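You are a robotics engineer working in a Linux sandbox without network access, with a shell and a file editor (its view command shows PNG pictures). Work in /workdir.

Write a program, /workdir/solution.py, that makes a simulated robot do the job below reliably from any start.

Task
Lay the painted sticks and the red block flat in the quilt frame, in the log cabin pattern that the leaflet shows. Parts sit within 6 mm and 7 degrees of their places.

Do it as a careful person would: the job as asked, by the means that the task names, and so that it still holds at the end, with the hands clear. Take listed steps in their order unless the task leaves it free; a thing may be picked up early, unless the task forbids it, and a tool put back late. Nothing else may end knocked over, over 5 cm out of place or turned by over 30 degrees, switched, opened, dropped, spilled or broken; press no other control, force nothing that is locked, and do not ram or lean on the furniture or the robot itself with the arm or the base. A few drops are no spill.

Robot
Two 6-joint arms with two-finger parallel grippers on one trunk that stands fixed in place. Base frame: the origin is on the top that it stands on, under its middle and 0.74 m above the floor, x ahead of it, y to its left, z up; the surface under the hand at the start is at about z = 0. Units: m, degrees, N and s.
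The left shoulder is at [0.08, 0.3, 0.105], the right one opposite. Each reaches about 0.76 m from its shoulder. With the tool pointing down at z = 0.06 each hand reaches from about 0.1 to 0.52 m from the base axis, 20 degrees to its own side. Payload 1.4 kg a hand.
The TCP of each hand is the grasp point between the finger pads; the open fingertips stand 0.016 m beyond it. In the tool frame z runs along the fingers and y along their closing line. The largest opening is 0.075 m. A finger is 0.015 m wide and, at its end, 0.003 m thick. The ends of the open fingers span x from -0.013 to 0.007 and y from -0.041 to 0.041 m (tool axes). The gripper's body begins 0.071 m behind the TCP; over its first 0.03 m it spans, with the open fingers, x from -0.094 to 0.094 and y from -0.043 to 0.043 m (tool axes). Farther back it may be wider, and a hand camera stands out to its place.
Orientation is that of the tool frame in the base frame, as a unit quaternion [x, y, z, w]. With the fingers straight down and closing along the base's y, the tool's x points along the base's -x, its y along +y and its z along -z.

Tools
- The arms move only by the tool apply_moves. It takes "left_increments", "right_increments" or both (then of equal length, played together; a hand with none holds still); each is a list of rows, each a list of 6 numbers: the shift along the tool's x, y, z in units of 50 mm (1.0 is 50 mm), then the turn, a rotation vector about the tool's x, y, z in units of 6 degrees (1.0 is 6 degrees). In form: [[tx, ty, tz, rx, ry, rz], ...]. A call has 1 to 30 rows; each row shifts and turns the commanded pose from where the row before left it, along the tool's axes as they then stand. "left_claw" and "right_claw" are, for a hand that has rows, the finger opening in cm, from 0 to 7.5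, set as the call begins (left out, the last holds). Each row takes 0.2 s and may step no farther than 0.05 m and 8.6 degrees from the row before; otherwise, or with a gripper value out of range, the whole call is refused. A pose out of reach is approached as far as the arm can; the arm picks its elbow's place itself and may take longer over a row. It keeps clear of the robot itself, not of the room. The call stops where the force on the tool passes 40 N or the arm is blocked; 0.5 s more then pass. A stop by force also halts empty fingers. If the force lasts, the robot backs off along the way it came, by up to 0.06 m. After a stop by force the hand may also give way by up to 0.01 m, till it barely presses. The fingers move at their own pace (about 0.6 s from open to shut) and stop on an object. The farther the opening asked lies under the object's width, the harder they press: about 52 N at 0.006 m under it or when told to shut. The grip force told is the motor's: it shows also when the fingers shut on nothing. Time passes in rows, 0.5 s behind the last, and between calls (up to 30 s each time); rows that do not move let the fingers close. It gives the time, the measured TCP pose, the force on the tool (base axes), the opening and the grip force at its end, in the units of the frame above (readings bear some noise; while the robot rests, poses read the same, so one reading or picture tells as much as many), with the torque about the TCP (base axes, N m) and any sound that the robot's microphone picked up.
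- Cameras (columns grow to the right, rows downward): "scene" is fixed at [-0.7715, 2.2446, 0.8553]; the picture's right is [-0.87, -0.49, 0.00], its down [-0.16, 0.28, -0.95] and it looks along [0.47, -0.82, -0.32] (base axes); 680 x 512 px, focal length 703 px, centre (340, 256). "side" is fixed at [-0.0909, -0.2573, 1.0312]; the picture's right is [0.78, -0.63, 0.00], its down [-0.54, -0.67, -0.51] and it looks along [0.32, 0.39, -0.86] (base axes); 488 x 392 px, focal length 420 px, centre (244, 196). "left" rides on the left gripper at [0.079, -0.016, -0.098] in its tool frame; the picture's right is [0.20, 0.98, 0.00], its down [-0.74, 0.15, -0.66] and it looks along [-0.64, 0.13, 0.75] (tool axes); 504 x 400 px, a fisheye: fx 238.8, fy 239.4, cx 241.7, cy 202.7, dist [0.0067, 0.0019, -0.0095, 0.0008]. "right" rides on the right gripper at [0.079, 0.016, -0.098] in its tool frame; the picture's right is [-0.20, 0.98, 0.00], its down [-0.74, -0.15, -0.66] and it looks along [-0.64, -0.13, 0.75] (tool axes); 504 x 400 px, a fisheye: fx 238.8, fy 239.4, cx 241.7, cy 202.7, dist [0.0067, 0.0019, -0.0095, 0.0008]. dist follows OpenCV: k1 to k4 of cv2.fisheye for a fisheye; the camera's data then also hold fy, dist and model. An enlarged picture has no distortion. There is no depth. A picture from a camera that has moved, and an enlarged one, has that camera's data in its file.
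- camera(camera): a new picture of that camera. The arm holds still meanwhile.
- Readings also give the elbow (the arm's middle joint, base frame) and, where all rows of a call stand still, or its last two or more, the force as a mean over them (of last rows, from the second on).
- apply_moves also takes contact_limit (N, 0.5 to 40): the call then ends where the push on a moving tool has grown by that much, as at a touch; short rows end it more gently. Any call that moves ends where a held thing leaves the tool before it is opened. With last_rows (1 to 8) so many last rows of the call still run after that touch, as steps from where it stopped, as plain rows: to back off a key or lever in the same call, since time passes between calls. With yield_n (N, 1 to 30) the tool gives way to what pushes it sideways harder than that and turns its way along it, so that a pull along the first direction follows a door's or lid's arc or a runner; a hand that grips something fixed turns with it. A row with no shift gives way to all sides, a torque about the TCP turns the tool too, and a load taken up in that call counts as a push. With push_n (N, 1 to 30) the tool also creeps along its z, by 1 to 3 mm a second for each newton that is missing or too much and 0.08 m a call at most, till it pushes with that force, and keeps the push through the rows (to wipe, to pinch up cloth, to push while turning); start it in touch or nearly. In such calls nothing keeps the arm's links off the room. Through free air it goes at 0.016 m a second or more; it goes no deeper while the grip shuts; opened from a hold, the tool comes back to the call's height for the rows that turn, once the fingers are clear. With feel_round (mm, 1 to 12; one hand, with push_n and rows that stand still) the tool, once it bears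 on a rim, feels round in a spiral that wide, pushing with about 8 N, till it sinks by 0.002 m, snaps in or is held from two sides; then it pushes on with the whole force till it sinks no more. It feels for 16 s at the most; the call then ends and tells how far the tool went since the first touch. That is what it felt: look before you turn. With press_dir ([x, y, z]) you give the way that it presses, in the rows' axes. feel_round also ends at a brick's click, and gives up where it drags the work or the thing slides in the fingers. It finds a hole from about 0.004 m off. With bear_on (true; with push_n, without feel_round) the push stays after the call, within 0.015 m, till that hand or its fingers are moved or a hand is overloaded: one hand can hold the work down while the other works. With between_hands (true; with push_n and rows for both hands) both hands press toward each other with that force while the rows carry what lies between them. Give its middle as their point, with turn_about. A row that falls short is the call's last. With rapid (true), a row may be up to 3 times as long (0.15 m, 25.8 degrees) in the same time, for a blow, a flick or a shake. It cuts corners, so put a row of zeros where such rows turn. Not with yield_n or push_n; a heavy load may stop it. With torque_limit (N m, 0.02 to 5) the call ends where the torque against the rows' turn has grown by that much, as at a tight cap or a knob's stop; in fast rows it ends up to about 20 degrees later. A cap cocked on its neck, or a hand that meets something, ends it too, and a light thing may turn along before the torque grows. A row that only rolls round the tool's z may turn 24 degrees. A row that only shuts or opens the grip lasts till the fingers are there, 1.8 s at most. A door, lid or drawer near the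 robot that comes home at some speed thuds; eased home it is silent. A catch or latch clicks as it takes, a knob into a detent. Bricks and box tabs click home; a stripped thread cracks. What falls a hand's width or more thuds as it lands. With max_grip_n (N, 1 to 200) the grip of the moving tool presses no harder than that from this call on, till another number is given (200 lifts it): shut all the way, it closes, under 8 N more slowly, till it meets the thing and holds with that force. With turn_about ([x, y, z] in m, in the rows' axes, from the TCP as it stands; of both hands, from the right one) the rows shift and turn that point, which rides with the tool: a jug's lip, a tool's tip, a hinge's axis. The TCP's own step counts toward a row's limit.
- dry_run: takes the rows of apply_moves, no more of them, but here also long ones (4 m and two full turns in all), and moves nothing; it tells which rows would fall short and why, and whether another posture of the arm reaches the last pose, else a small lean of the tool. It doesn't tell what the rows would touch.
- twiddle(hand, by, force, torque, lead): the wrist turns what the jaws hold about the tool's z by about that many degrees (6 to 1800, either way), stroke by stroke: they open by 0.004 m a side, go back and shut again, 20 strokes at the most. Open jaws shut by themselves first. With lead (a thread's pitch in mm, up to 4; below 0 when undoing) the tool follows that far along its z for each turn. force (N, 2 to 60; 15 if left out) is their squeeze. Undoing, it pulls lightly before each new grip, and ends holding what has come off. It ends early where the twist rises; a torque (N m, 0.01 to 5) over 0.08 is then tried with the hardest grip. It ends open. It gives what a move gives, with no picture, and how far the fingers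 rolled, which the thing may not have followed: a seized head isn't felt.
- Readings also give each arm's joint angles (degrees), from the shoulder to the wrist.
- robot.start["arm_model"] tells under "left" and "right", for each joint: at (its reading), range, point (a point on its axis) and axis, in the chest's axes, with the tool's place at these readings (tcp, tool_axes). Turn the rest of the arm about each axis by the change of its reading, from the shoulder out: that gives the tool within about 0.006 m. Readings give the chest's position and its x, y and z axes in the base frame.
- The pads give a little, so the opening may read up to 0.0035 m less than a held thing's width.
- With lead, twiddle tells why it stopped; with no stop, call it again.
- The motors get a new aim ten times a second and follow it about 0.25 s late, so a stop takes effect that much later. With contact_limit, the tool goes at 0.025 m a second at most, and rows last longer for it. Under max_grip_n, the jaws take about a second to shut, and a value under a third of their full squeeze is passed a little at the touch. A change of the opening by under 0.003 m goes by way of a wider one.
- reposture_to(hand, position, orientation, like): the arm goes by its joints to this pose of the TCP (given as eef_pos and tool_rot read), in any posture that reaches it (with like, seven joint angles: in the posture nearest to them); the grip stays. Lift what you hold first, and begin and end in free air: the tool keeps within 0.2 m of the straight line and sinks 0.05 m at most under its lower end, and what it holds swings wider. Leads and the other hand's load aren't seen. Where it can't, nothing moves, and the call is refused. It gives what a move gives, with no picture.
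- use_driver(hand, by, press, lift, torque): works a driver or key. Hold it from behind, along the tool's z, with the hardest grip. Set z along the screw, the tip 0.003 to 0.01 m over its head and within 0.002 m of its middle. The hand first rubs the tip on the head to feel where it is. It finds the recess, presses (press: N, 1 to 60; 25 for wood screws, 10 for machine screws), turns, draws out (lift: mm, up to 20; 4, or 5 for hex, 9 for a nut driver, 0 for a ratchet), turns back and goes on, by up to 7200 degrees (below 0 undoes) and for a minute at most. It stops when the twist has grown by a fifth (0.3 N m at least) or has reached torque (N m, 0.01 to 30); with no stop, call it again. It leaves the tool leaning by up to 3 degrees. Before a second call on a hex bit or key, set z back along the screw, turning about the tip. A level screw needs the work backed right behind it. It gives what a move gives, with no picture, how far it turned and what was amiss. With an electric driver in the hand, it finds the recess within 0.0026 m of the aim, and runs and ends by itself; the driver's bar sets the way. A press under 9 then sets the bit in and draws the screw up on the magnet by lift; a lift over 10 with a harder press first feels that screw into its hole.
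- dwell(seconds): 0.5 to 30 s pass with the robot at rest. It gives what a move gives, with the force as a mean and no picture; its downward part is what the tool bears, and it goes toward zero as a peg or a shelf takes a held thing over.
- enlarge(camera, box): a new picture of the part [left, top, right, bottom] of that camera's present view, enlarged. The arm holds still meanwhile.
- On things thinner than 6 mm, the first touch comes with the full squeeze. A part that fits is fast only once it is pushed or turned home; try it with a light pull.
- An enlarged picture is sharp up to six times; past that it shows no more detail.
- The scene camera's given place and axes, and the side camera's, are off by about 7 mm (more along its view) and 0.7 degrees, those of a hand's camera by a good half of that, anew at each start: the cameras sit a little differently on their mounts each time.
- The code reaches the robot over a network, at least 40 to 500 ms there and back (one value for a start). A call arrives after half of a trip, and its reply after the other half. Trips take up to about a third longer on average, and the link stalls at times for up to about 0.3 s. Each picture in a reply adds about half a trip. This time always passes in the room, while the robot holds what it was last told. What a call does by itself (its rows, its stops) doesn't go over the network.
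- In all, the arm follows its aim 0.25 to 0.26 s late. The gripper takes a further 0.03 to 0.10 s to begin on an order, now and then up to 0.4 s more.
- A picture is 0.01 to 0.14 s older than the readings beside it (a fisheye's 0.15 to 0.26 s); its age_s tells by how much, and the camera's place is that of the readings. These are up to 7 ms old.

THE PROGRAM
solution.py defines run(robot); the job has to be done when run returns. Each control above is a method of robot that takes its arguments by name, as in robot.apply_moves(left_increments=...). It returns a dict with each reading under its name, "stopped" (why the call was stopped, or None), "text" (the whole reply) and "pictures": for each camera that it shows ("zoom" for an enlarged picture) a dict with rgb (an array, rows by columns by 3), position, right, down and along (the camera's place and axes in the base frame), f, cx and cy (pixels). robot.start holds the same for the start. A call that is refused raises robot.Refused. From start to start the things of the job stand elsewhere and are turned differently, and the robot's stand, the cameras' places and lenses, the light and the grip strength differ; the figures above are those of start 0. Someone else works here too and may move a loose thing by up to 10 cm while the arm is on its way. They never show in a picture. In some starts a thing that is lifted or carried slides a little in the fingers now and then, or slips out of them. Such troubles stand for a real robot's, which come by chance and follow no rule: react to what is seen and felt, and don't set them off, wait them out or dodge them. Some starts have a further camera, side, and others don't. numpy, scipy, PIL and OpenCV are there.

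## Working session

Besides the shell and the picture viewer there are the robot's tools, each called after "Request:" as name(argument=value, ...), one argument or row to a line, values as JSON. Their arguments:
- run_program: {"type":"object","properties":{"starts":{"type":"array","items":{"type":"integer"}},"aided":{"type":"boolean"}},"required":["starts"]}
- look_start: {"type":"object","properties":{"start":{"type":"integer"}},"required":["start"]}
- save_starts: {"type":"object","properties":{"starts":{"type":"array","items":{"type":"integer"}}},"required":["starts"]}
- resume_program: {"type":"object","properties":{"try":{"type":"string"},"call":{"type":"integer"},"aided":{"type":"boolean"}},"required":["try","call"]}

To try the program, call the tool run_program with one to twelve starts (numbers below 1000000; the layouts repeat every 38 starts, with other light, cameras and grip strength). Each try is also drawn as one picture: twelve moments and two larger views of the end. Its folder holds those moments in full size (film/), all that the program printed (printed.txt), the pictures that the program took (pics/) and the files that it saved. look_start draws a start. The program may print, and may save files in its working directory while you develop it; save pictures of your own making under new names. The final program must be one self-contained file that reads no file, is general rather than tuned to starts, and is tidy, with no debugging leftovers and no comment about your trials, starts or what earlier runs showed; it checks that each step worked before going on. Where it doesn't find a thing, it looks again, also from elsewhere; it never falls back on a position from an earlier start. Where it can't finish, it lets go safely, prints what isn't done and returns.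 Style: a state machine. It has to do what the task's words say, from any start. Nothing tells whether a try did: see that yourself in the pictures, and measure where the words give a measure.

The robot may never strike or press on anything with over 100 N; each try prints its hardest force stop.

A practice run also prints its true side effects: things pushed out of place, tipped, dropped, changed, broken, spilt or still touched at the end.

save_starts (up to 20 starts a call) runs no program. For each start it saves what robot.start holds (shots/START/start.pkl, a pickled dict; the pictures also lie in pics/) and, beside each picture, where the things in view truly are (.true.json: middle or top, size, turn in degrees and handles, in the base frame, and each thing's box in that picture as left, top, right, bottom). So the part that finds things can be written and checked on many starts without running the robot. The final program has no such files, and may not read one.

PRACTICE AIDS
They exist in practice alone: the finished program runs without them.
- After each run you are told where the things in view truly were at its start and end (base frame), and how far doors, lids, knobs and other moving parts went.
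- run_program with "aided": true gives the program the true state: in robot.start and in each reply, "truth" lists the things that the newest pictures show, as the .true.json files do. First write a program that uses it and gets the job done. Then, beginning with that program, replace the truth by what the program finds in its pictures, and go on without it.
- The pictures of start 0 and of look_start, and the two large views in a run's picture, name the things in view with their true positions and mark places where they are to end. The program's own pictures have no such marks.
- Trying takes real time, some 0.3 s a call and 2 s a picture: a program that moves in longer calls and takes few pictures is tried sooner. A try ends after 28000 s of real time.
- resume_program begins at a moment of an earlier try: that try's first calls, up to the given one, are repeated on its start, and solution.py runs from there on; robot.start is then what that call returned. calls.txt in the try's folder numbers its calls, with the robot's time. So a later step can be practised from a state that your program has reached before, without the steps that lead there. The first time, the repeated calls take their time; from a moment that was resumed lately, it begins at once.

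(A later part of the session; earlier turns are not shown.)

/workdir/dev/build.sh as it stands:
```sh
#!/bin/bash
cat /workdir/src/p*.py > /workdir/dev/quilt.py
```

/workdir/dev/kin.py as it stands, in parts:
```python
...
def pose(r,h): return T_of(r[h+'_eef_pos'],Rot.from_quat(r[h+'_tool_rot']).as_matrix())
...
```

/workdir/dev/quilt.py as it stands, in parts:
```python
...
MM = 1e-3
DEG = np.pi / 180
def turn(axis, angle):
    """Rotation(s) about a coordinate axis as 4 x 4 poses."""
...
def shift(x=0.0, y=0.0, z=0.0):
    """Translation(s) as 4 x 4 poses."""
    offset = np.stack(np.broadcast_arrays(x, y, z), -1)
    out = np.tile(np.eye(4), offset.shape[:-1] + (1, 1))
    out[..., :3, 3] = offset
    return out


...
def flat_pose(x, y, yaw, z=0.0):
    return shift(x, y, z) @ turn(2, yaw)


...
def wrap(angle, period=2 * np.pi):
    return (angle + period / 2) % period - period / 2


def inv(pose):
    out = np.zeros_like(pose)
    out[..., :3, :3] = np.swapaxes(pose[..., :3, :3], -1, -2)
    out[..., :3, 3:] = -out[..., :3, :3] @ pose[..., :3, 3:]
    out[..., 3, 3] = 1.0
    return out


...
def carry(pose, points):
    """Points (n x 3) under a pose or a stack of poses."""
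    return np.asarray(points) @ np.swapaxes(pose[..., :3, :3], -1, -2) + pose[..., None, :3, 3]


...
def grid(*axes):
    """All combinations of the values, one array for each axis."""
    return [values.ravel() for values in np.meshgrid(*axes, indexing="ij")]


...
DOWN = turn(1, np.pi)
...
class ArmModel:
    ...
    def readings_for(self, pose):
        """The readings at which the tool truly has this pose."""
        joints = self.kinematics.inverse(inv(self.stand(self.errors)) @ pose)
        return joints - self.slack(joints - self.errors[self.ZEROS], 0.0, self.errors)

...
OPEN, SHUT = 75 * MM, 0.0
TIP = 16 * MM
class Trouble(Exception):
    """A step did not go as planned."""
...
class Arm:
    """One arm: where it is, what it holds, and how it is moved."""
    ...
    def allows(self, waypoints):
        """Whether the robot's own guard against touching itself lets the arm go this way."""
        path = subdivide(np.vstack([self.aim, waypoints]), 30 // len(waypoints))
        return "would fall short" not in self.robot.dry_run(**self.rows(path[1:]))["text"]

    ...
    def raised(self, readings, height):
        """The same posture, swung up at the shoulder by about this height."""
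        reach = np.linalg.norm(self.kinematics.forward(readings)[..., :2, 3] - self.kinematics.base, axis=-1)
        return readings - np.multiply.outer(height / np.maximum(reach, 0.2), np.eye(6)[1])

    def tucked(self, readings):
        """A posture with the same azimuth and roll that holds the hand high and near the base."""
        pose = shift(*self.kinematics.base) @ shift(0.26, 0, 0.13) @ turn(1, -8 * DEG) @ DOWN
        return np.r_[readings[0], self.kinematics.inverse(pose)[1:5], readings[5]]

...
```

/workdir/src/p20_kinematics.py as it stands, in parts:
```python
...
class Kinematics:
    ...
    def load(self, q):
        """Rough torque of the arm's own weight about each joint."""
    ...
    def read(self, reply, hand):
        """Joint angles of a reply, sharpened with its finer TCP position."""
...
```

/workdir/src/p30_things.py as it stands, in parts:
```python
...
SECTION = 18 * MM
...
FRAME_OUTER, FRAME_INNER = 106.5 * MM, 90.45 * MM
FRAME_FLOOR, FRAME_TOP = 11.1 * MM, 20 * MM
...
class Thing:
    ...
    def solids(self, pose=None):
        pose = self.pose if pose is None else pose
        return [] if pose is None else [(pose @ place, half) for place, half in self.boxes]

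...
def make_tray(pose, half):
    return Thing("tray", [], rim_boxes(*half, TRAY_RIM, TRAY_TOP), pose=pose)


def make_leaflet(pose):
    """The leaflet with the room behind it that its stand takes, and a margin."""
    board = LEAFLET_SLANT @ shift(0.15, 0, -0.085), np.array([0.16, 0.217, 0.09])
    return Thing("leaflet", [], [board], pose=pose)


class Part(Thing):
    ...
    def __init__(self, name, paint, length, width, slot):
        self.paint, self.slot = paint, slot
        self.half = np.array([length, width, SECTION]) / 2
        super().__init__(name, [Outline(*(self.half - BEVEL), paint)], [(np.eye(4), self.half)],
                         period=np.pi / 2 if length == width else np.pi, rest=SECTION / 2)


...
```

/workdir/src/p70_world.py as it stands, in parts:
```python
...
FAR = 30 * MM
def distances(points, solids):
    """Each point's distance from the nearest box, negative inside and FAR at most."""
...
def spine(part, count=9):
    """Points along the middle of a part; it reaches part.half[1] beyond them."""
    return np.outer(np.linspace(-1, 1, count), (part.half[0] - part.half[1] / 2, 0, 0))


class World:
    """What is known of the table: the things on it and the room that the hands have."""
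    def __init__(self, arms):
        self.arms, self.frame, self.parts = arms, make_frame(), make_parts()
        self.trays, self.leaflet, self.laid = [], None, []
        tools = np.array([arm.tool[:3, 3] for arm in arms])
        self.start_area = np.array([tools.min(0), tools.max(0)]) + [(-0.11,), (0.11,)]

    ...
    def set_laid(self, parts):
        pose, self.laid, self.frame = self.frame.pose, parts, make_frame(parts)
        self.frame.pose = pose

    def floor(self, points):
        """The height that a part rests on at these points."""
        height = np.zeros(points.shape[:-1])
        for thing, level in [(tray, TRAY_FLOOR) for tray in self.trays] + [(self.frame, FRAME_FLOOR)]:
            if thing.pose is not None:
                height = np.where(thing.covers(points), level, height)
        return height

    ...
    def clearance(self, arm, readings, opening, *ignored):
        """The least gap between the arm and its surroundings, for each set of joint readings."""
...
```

```bash
cd /workdir; cat > src/p80_planning.py <<'E'
# --------------------------------------------------------------------------- planning

HOVER = 26 * MM
RELEASE = 7 * MM


def hand_poses(along, heading, pitch, lean, height):
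    """Tool poses in a part's axes, with the lowest corner of the shut fingers at this height."""
    height = height + 6 * MM * np.abs(np.sin(pitch)) + 3 * MM * np.abs(np.sin(lean))
    return (shift(along, 0, height) @ turn(2, heading) @ turn(0, lean) @ turn(1, pitch) @ DOWN
            @ shift(0, 0, -TIP))


def grasps(part, exact):
    """Ways to hold a part, with their costs. Those that are not exact only serve to move it."""
    span = max(part.half[0] - (22 if exact else 10) * MM, 0)
    along, heading, pitch, lean, skew, depth = grid(
        np.linspace(-span, span, 7 if span > 20 * MM else 3 if span else 1),
        np.arange(0, 2 * np.pi, part.period), DEG * np.arange(-45, 46, 7.5),
        *([[0], [0], [7 * MM if part.is_block else 10.5 * MM]] if exact else
          [DEG * np.arange(-18, 19, 9), DEG * np.array([-16, 0, 16]), [7 * MM, 11 * MM]]))
    costs = (along / 0.05) ** 2 + (pitch / 0.5) ** 2 + (lean / 0.2) ** 2 + (skew / 0.2) ** 2 + (depth < 9 * MM)
    depth = depth + (3 * MM + part.half[1] / 2) * np.abs(np.sin(lean))
    return hand_poses(along, heading + skew, pitch, lean, part.half[2] - depth), costs


def insertion(world, part, lead, gap, press=1.0):
    """The part's poses on its way in: one end (a corner of the block) dips in first, slides to
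    its wall, and stays pressed to it while the rest comes down."""
    lead = np.r_[lead, 0]
    ends = carry(part.slot, np.outer((1, -1), lead * (part.half + 5 * MM)))
    near, far = np.where(np.abs(ends[:, :2]).max(1) > FRAME_INNER, FRAME_TOP - FRAME_FLOOR - 1 * MM, SECTION)
    last = 8.5 * MM if part.is_block else -0.5 * MM
    advance, front, back = np.array([
        (-3.6 * MM, near + 10 * MM, far + 18 * MM), (-3.6 * MM, near - 4 * MM, far + 4 * MM),
        (2 * MM * press, near - 4 * MM, far + 4 * MM), (3.5 * MM * press, near - 5 * MM, far - 4 * MM),
        (3.5 * MM * press, last, last)]).T
    slope = np.arcsin((back - front) / (2 * part.half[0]))
    corner = lead * part.half - (0, 0, part.half[2])
    return (world.frame.pose @ part.slot @ shift(*corner) @ shift(advance * lead[0], advance * lead[1] + gap, front)
            @ turn(1, lead[0] * slope) @ turn(0, -lead[1] * slope) @ shift(*-corner))


@dataclass
class Pick:
    """A way to take a part: the tool's pose in the part's axes and the opening to come with."""

    arm: Arm
    grasp: np.ndarray
    opening: float
    direct: bool


class Planner:
    """Chooses among sampled hand poses by reach and clearance; after failures it chooses less strictly."""

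    def __init__(self, world):
        self.world, self.random, self.whim = world, np.random.default_rng(0), 0

    def costs(self, arm, poses, opening, *ignored):
        """Dear near a joint's end or an obstacle, infinite where the tool cannot be."""
        readings = arm.model.readings_for(poses.reshape(-1, 4, 4))
        room = arm.kinematics.room(readings)
        gaps = np.zeros(len(room))
        openings = np.broadcast_to(opening, poses.shape[:-2]).ravel()
        reachable = np.flatnonzero(room > 0)
        for first in range(0, len(reachable), 1000):
            some = reachable[first:first + 1000]
            gaps[some] = self.world.clearance(arm, readings[some], openings[some], *ignored)
        costs = (8 * DEG / (np.abs(room) + 4 * DEG)) ** 2 + (4 * MM / np.maximum(gaps, 0.5 * MM)) ** 2
        return np.where(gaps > 0.7 * MM, costs, np.inf).reshape(poses.shape[:-2])

    def ranked(self, costs, count):
        """Indices of the cheapest finite costs."""
        costs = costs + self.whim * self.random.random(costs.shape)
        order = np.argsort(costs, axis=None)[:count]
        return [np.unravel_index(index, costs.shape) for index in order if np.isfinite(costs.flat[index])]

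    def permitted(self, arm, pose):
        """Close to its own base, ask the robot whether the arm may go there."""
        if np.linalg.norm(pose[:2, 3] - arm.kinematics.base) > 0.2:
            return True
        goal = arm.model.readings_for(pose)
        return arm.allows(np.array([arm.tucked(arm.readings), arm.tucked(goal), arm.raised(goal, HOVER), goal]))

    def pick_costs(self, arm, part, tools):
        """The cost of coming down on the part with each tool pose, and the best opening for it."""
        openings = 2 * part.half[1] + MM * np.array([8, 12, 17])
        liftable = arm.kinematics.room(arm.model.readings_for(shift(z=HOVER) @ tools)) > -2 * DEG
        costs = np.full((len(tools), len(openings)), np.inf)
        costs[liftable] = self.costs(arm, np.repeat(tools[liftable, None], len(openings), 1), openings)
        return costs.min(1), openings[costs.argmin(1)]

    def ways_in(self, part):
        """The end to lead with and the gap to leave at the part's side, with their costs.
        It is cheaper to press towards where the frame stood at first, so that it does not wander."""
        hole = 2 * (FRAME_INNER - SECTION * (self.world.parts.index(part) // 4)) - SECTION
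        gaps = [0.0] if part.is_block else [gap for gap in MM * np.array([11, 26, 42]) if gap < hole - 36 * MM or gap < 12 * MM]
        leads = itertools.product((-1, 1), (-1, 1) if part.is_block else (0,))
        astray = (inv(self.world.frame.pose @ part.slot) @ self.world.frame_home @ part.slot)[:2, 3]
        ways = list(itertools.product(leads, gaps))
        return ways, np.array([60 * gap + 0.5 * (np.dot(lead, astray) < 0) for lead, gap in ways])

    def slot_costs(self, arm, part, held_by):
        """The cost of laying the part, for each way in (rows) and each grasp (columns)."""
        ways, costs = self.ways_in(part)
        stages = np.array([insertion(self.world, part, *way, press=0)[[0, 2, 4]] for way in ways])
        tools = stages[:, :, None] @ held_by
        return costs[:, None] + self.costs(arm, tools, 2 * part.half[1] + RELEASE, part).max(1)

    def way_in(self, arm, part, grasp):
        """The best way in that the robot permits with this grasp, or None."""
        ways, _ = self.ways_in(part)
        for index, _ in self.ranked(self.slot_costs(arm, part, grasp[None]), 6):
            if self.permitted(arm, insertion(self.world, part, *ways[index])[-1] @ grasp):
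                return ways[index]

    def direct_pick(self, part):
        """A grasp with which one arm can both take the part and lay it."""
        held_by, base_costs = grasps(part, exact=True)
        costs, openings = zip(*(self.pick_costs(arm, part, part.pose @ held_by) for arm in self.world.arms))
        costs = np.array(costs) + base_costs
        for arm, row in zip(self.world.arms, costs):
            if np.isfinite(row).any():
                row[np.isfinite(row)] += self.slot_costs(arm, part, held_by[np.isfinite(row)]).min(0)
        for side, index in self.ranked(np.where(costs < 22, costs, np.inf), 8):
            arm, grasp = self.world.arms[side], held_by[index]
            if self.permitted(arm, part.pose @ grasp) and self.way_in(arm, part, grasp):
                return Pick(arm, grasp, openings[side][index], True)

    def relay_pick(self, part):
        """A grasp with which an arm can take the part to a handier spot."""
        held_by, base_costs = grasps(part, exact=False)
        costs, openings = zip(*(self.pick_costs(arm, part, part.pose @ held_by) for arm in self.world.arms))
        for side, index in self.ranked(np.array(costs) + base_costs, 60)[::4]:
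            arm, grasp = self.world.arms[side], held_by[index]
            if self.permitted(arm, part.pose @ grasp) and self.spot(arm, part, grasp) is not None:
                return Pick(arm, grasp, openings[side][index], False)

    def spot(self, arm, part, grasp):
        """A free spot where the arm can put the part down, and from which it can then be laid."""
        world = self.world
        x, y, yaw = grid(np.arange(0.1, 0.5, 0.02), np.arange(-0.45, 0.65, 0.02), DEG * np.arange(0, 360, 15))
        spots = flat_pose(x, y, yaw)
        spots[:, 2, 3] = world.floor(spots[:, :3, 3]) + part.rest
        room = distances(carry(spots, spine(part, 13)), world.solids(arm, part)).min(1) - part.half[1] + 9 * MM
        spots, room = spots[room > 21 * MM], room[room > 21 * MM]
        costs = self.reach_costs(arm, spots @ grasp) + 300 * (FAR - room)
        costs += 3 * np.linalg.norm(spots[:, :2, 3] - world.frame.pose[:2, 3], axis=1)
        spots, costs = spots[np.isfinite(costs)], costs[np.isfinite(costs)]
        held_by, base_costs = grasps(part, exact=True)
        onward = np.full(len(spots), 30.0)
        for other in world.arms:
            laying = self.slot_costs(other, part, held_by).min(0) + base_costs
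            for index, in self.ranked(laying, 40)[::3]:
                onward = np.minimum(onward, laying[index] + self.reach_costs(other, spots @ held_by[index]))
        best = np.array(self.ranked(costs + onward, 200), int).ravel()
        costs = (costs + onward)[best] + self.costs(arm, spots[best] @ grasp, 2 * part.half[1] + RELEASE, part)
        return next((spots[best[index]] for index in self.ranked(costs, 1)), None)

    def reach_costs(self, arm, tools):
        """A quick cost from reach alone, keeping away from the arm's base."""
        room = arm.kinematics.room(arm.model.readings_for(shift(z=HOVER) @ tools))
        free = (room > 2 * DEG) & (np.linalg.norm(tools[:, :2, 3] - arm.kinematics.base, axis=1) > 0.2)
        return np.where(free, (14 * DEG / (np.abs(room) + 4 * DEG)) ** 2, np.inf)

    def shove(self, part, start, end, headings, leans=(0,), ignored=()):
        """An arm and two tool poses that take its shut fingertips from start to end (poses of the tips)."""
        heading, pitch, lean = grid(headings, DEG * np.arange(-45, 46, 15), leans)
        tools = np.array([start, end])[:, None] @ hand_poses(0, heading, pitch, lean, 0)
        costs = np.array([self.costs(arm, tools[0], SHUT, *ignored) + self.costs(arm, tools[1], SHUT, part, *ignored)
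                          for arm in self.world.arms]) + (pitch / 0.5) ** 2 + (lean / 0.2) ** 2
        for side, index in self.ranked(costs, 10):
            arm = self.world.arms[side]
            if self.permitted(arm, tools[1, index]):
                return arm, tools[:, index]
        raise Trouble(f"no hand can push the {part.name}")


E
python - <<'E'
s=open('/workdir/src/p30_things.py').read()
s=s.replace("self.paint, self.slot = paint, slot\n","self.paint, self.slot, self.is_block = paint, slot, length == width\n").replace("period=np.pi / 2 if length == width else np.pi","period=np.pi / 2 if self.is_block else np.pi")
open('/workdir/src/p30_things.py','w').write(s)
s=open('/workdir/src/p70_world.py').read()
s=s.replace("self.trays, self.leaflet, self.laid = [], None, []","self.trays, self.leaflet, self.laid, self.frame_home = [], None, [], None")
open('/workdir/src/p70_world.py','w').write(s)
E
dev/build.sh; cd dev; cat > t26.py <<'E'
from lib import *
import collections
L=pickle.load(open('lay.pkl','rb'))
class R:
    def __init__(s,n): s.start=pickle.load(open(f'../shots/{n}/start.pkl','rb'))
Arm.allows=lambda s,w:True
def setup(s):
    r=R(s);arms=[Arm(r,h) for h in('left','right')]
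    for a in arms: a.model.errors[:]=0;a.readings=a.tucked(a.readings);a.readings[0]=0
    w=World(arms);T=L[s];f=T['quilt frame'];w.frame.pose=w.frame_home=flat_pose(*f['centre'][:2],wrap(f['yaw']*DEG,np.pi/2))
    ys=[t['centre'][1] for n,t in T.items() if t['centre'][2]>.012];y0=f['centre'][1]
    w.trays=[make_tray(flat_pose(.351,y0+d,0),np.array([.158,.1395])) for d in(-.29,.29)];w.leaflet=make_leaflet(flat_pose(.54,y0,0))
    for p in w.parts:
        if p.name in T: p.pose=flat_pose(*T[p.name]['centre'][:2],T[p.name]['yaw']*DEG,T[p.name]['centre'][2])
    return w
if __name__=='__main__':
  for s in [int(x) for x in sys.argv[1:]]:
    w=setup(s);P=Planner(w);out=[];t0=time.time()
    for p in w.parts:
        cl=lambda a:setattr(a,'link_solids',lambda:[]) or setattr(a,'hand_solids',lambda:[])
        for a in w.arms: cl(a)
        if p.pose is None:
            hb,bc=grasps(p,True);c=min((P.slot_costs(a,p,hb).min(0)+bc).min() for a in w.arms);out.append('%.0f'%c)
        else:
            r=min(np.linalg.norm(p.pose[:2,3]-a.kinematics.base) for a in w.arms);k=P.direct_pick(p)
            if k: out.append('.')
            else:
                k=P.relay_pick(p)
                if k:
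                    p.pose=P.spot(k.arm,p,k.grasp);out.append(k.arm.hand[0]+('%.0f'%(r*100))+('' if P.direct_pick(p) else '?'))
                else: out.append('X%s%.0f'%(p.name[0]+p.paint[:3],r*100))
        w.set_laid(w.laid+[p])
    print(s,'%.0fs'%(time.time()-t0),' '.join(out),flush=True)
E
(python t26.py $(seq 0 18) > /tmp/a1 2>&1 &  python t26.py $(seq 19 37) > /tmp/a2 2>&1; wait); cat /tmp/a1 /tmp/a2
```

```text
0 7s 2 2 . . . l26 . Xsbei70 . . . . . . . Xsyel74 Xrred66
1 10s 2 2 l34 . r36 . . . . . . . l47 . . . .
2 13s 2 2 . . . r38 . l37 . . . . . . . . Xrred57
3 14s 2 2 . l55 . . . . . l14 . . . r38 . l23 Xrred61
4 5s 2 2 . . . l42 . l40 . . Xlpin63 . . . . . .
5 6s 2 2 . . l48 . . . . . . . . . . . .
6 7s 2 2 . . . . . . . . . l22 . r37 Xlyel66 l56 .
7 16s 2 2 r50 . r39 r23 . . . r26 . . r39 r13 l54 . .
8 16s 2 2 . l41 r41 . l30 l62 . . . l23 . r22 . l63 .
9 12s 2 2 . . r35 . . . r38 . l38 . . . l42 r16 .
10 11s 2 2 l64 l42 . l39 . . . . . . . r29 . l63 .
11 4s 2 2 . l71 . . Xlbei64 . . . . . . . . . .
12 5s 2 2 . . . . . . . . Xlpin73 l61 . . . l10 .
13 10s 2 2 l35 . r36 . . . . . . . r34 . . . .
14 13s 2 2 . . r35 . . . r47 . . l44 . . . l9 .
15 7s 2 2 . . . . . . . . . . r44 . . l10 Xrred68
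16 7s 2 2 . . r36 . . . . . . . . . l51 . .
17 5s 2 2 . . . . . . . . l55 . . . . . .
18 13s 2 2 . . . l15 l64 . . r33 Xlpin71 . l55 . . l37 .
19 4s 2 2 . . . . . . . . . . . . . l29 .
20 6s 2 2 . . . . l63 . . . . . . l22 . . .
21 9s 2 2 . . r43 . . . . . Xlpin64 l26 . . . l10 .
22 13s 2 2 . . . . l64 . . r20 . . . l35 l51 . .
23 10s 2 2 . . . . . l59 . r24 . . . r23 . l23 .
24 10s 2 2 . . . . l62 . . r34 . . . l11 . l11 .
25 8s 2 2 Xlwhi64 . . . . l34 . . . . . r17 . . .
26 18s 2 2 . l20 r15 . . . . l30 . l24 . r29 Xlyel60 l37 .
27 9s 2 2 . . . . . Xsbei64 . r39 . . r23 . . . .
28 11s 2 2 . Xswhi68 . . . . . r23 . l10 . . . l9 .
29 13s 2 2 l54 . . . . l33 . r38 . l33 r49 r35 . . .
30 2s 2 2 . . . . . . . . . . . . . . .
31 10s 2 2 . l39 . r22 . . . . . l27 . . . l58 .
32 3s 2 . . . . . . . . . . . . . . . 7
33 14s 2 2 . . . . . l29 . r32 l62 l14 . l54 l66 . .
34 12s 2 2 . l53 . . . . . r39 . l13 . . l59 l39 .
35 8s 2 2 . l64 . . . l33 . . . l57 . . . . .
36 11s 2 2 . l33 r36 . . . . . . . . . . l10 .
37 6s 2 2 . Xswhi70 . l36 . . . . . . . . Xlyel69 . .
```

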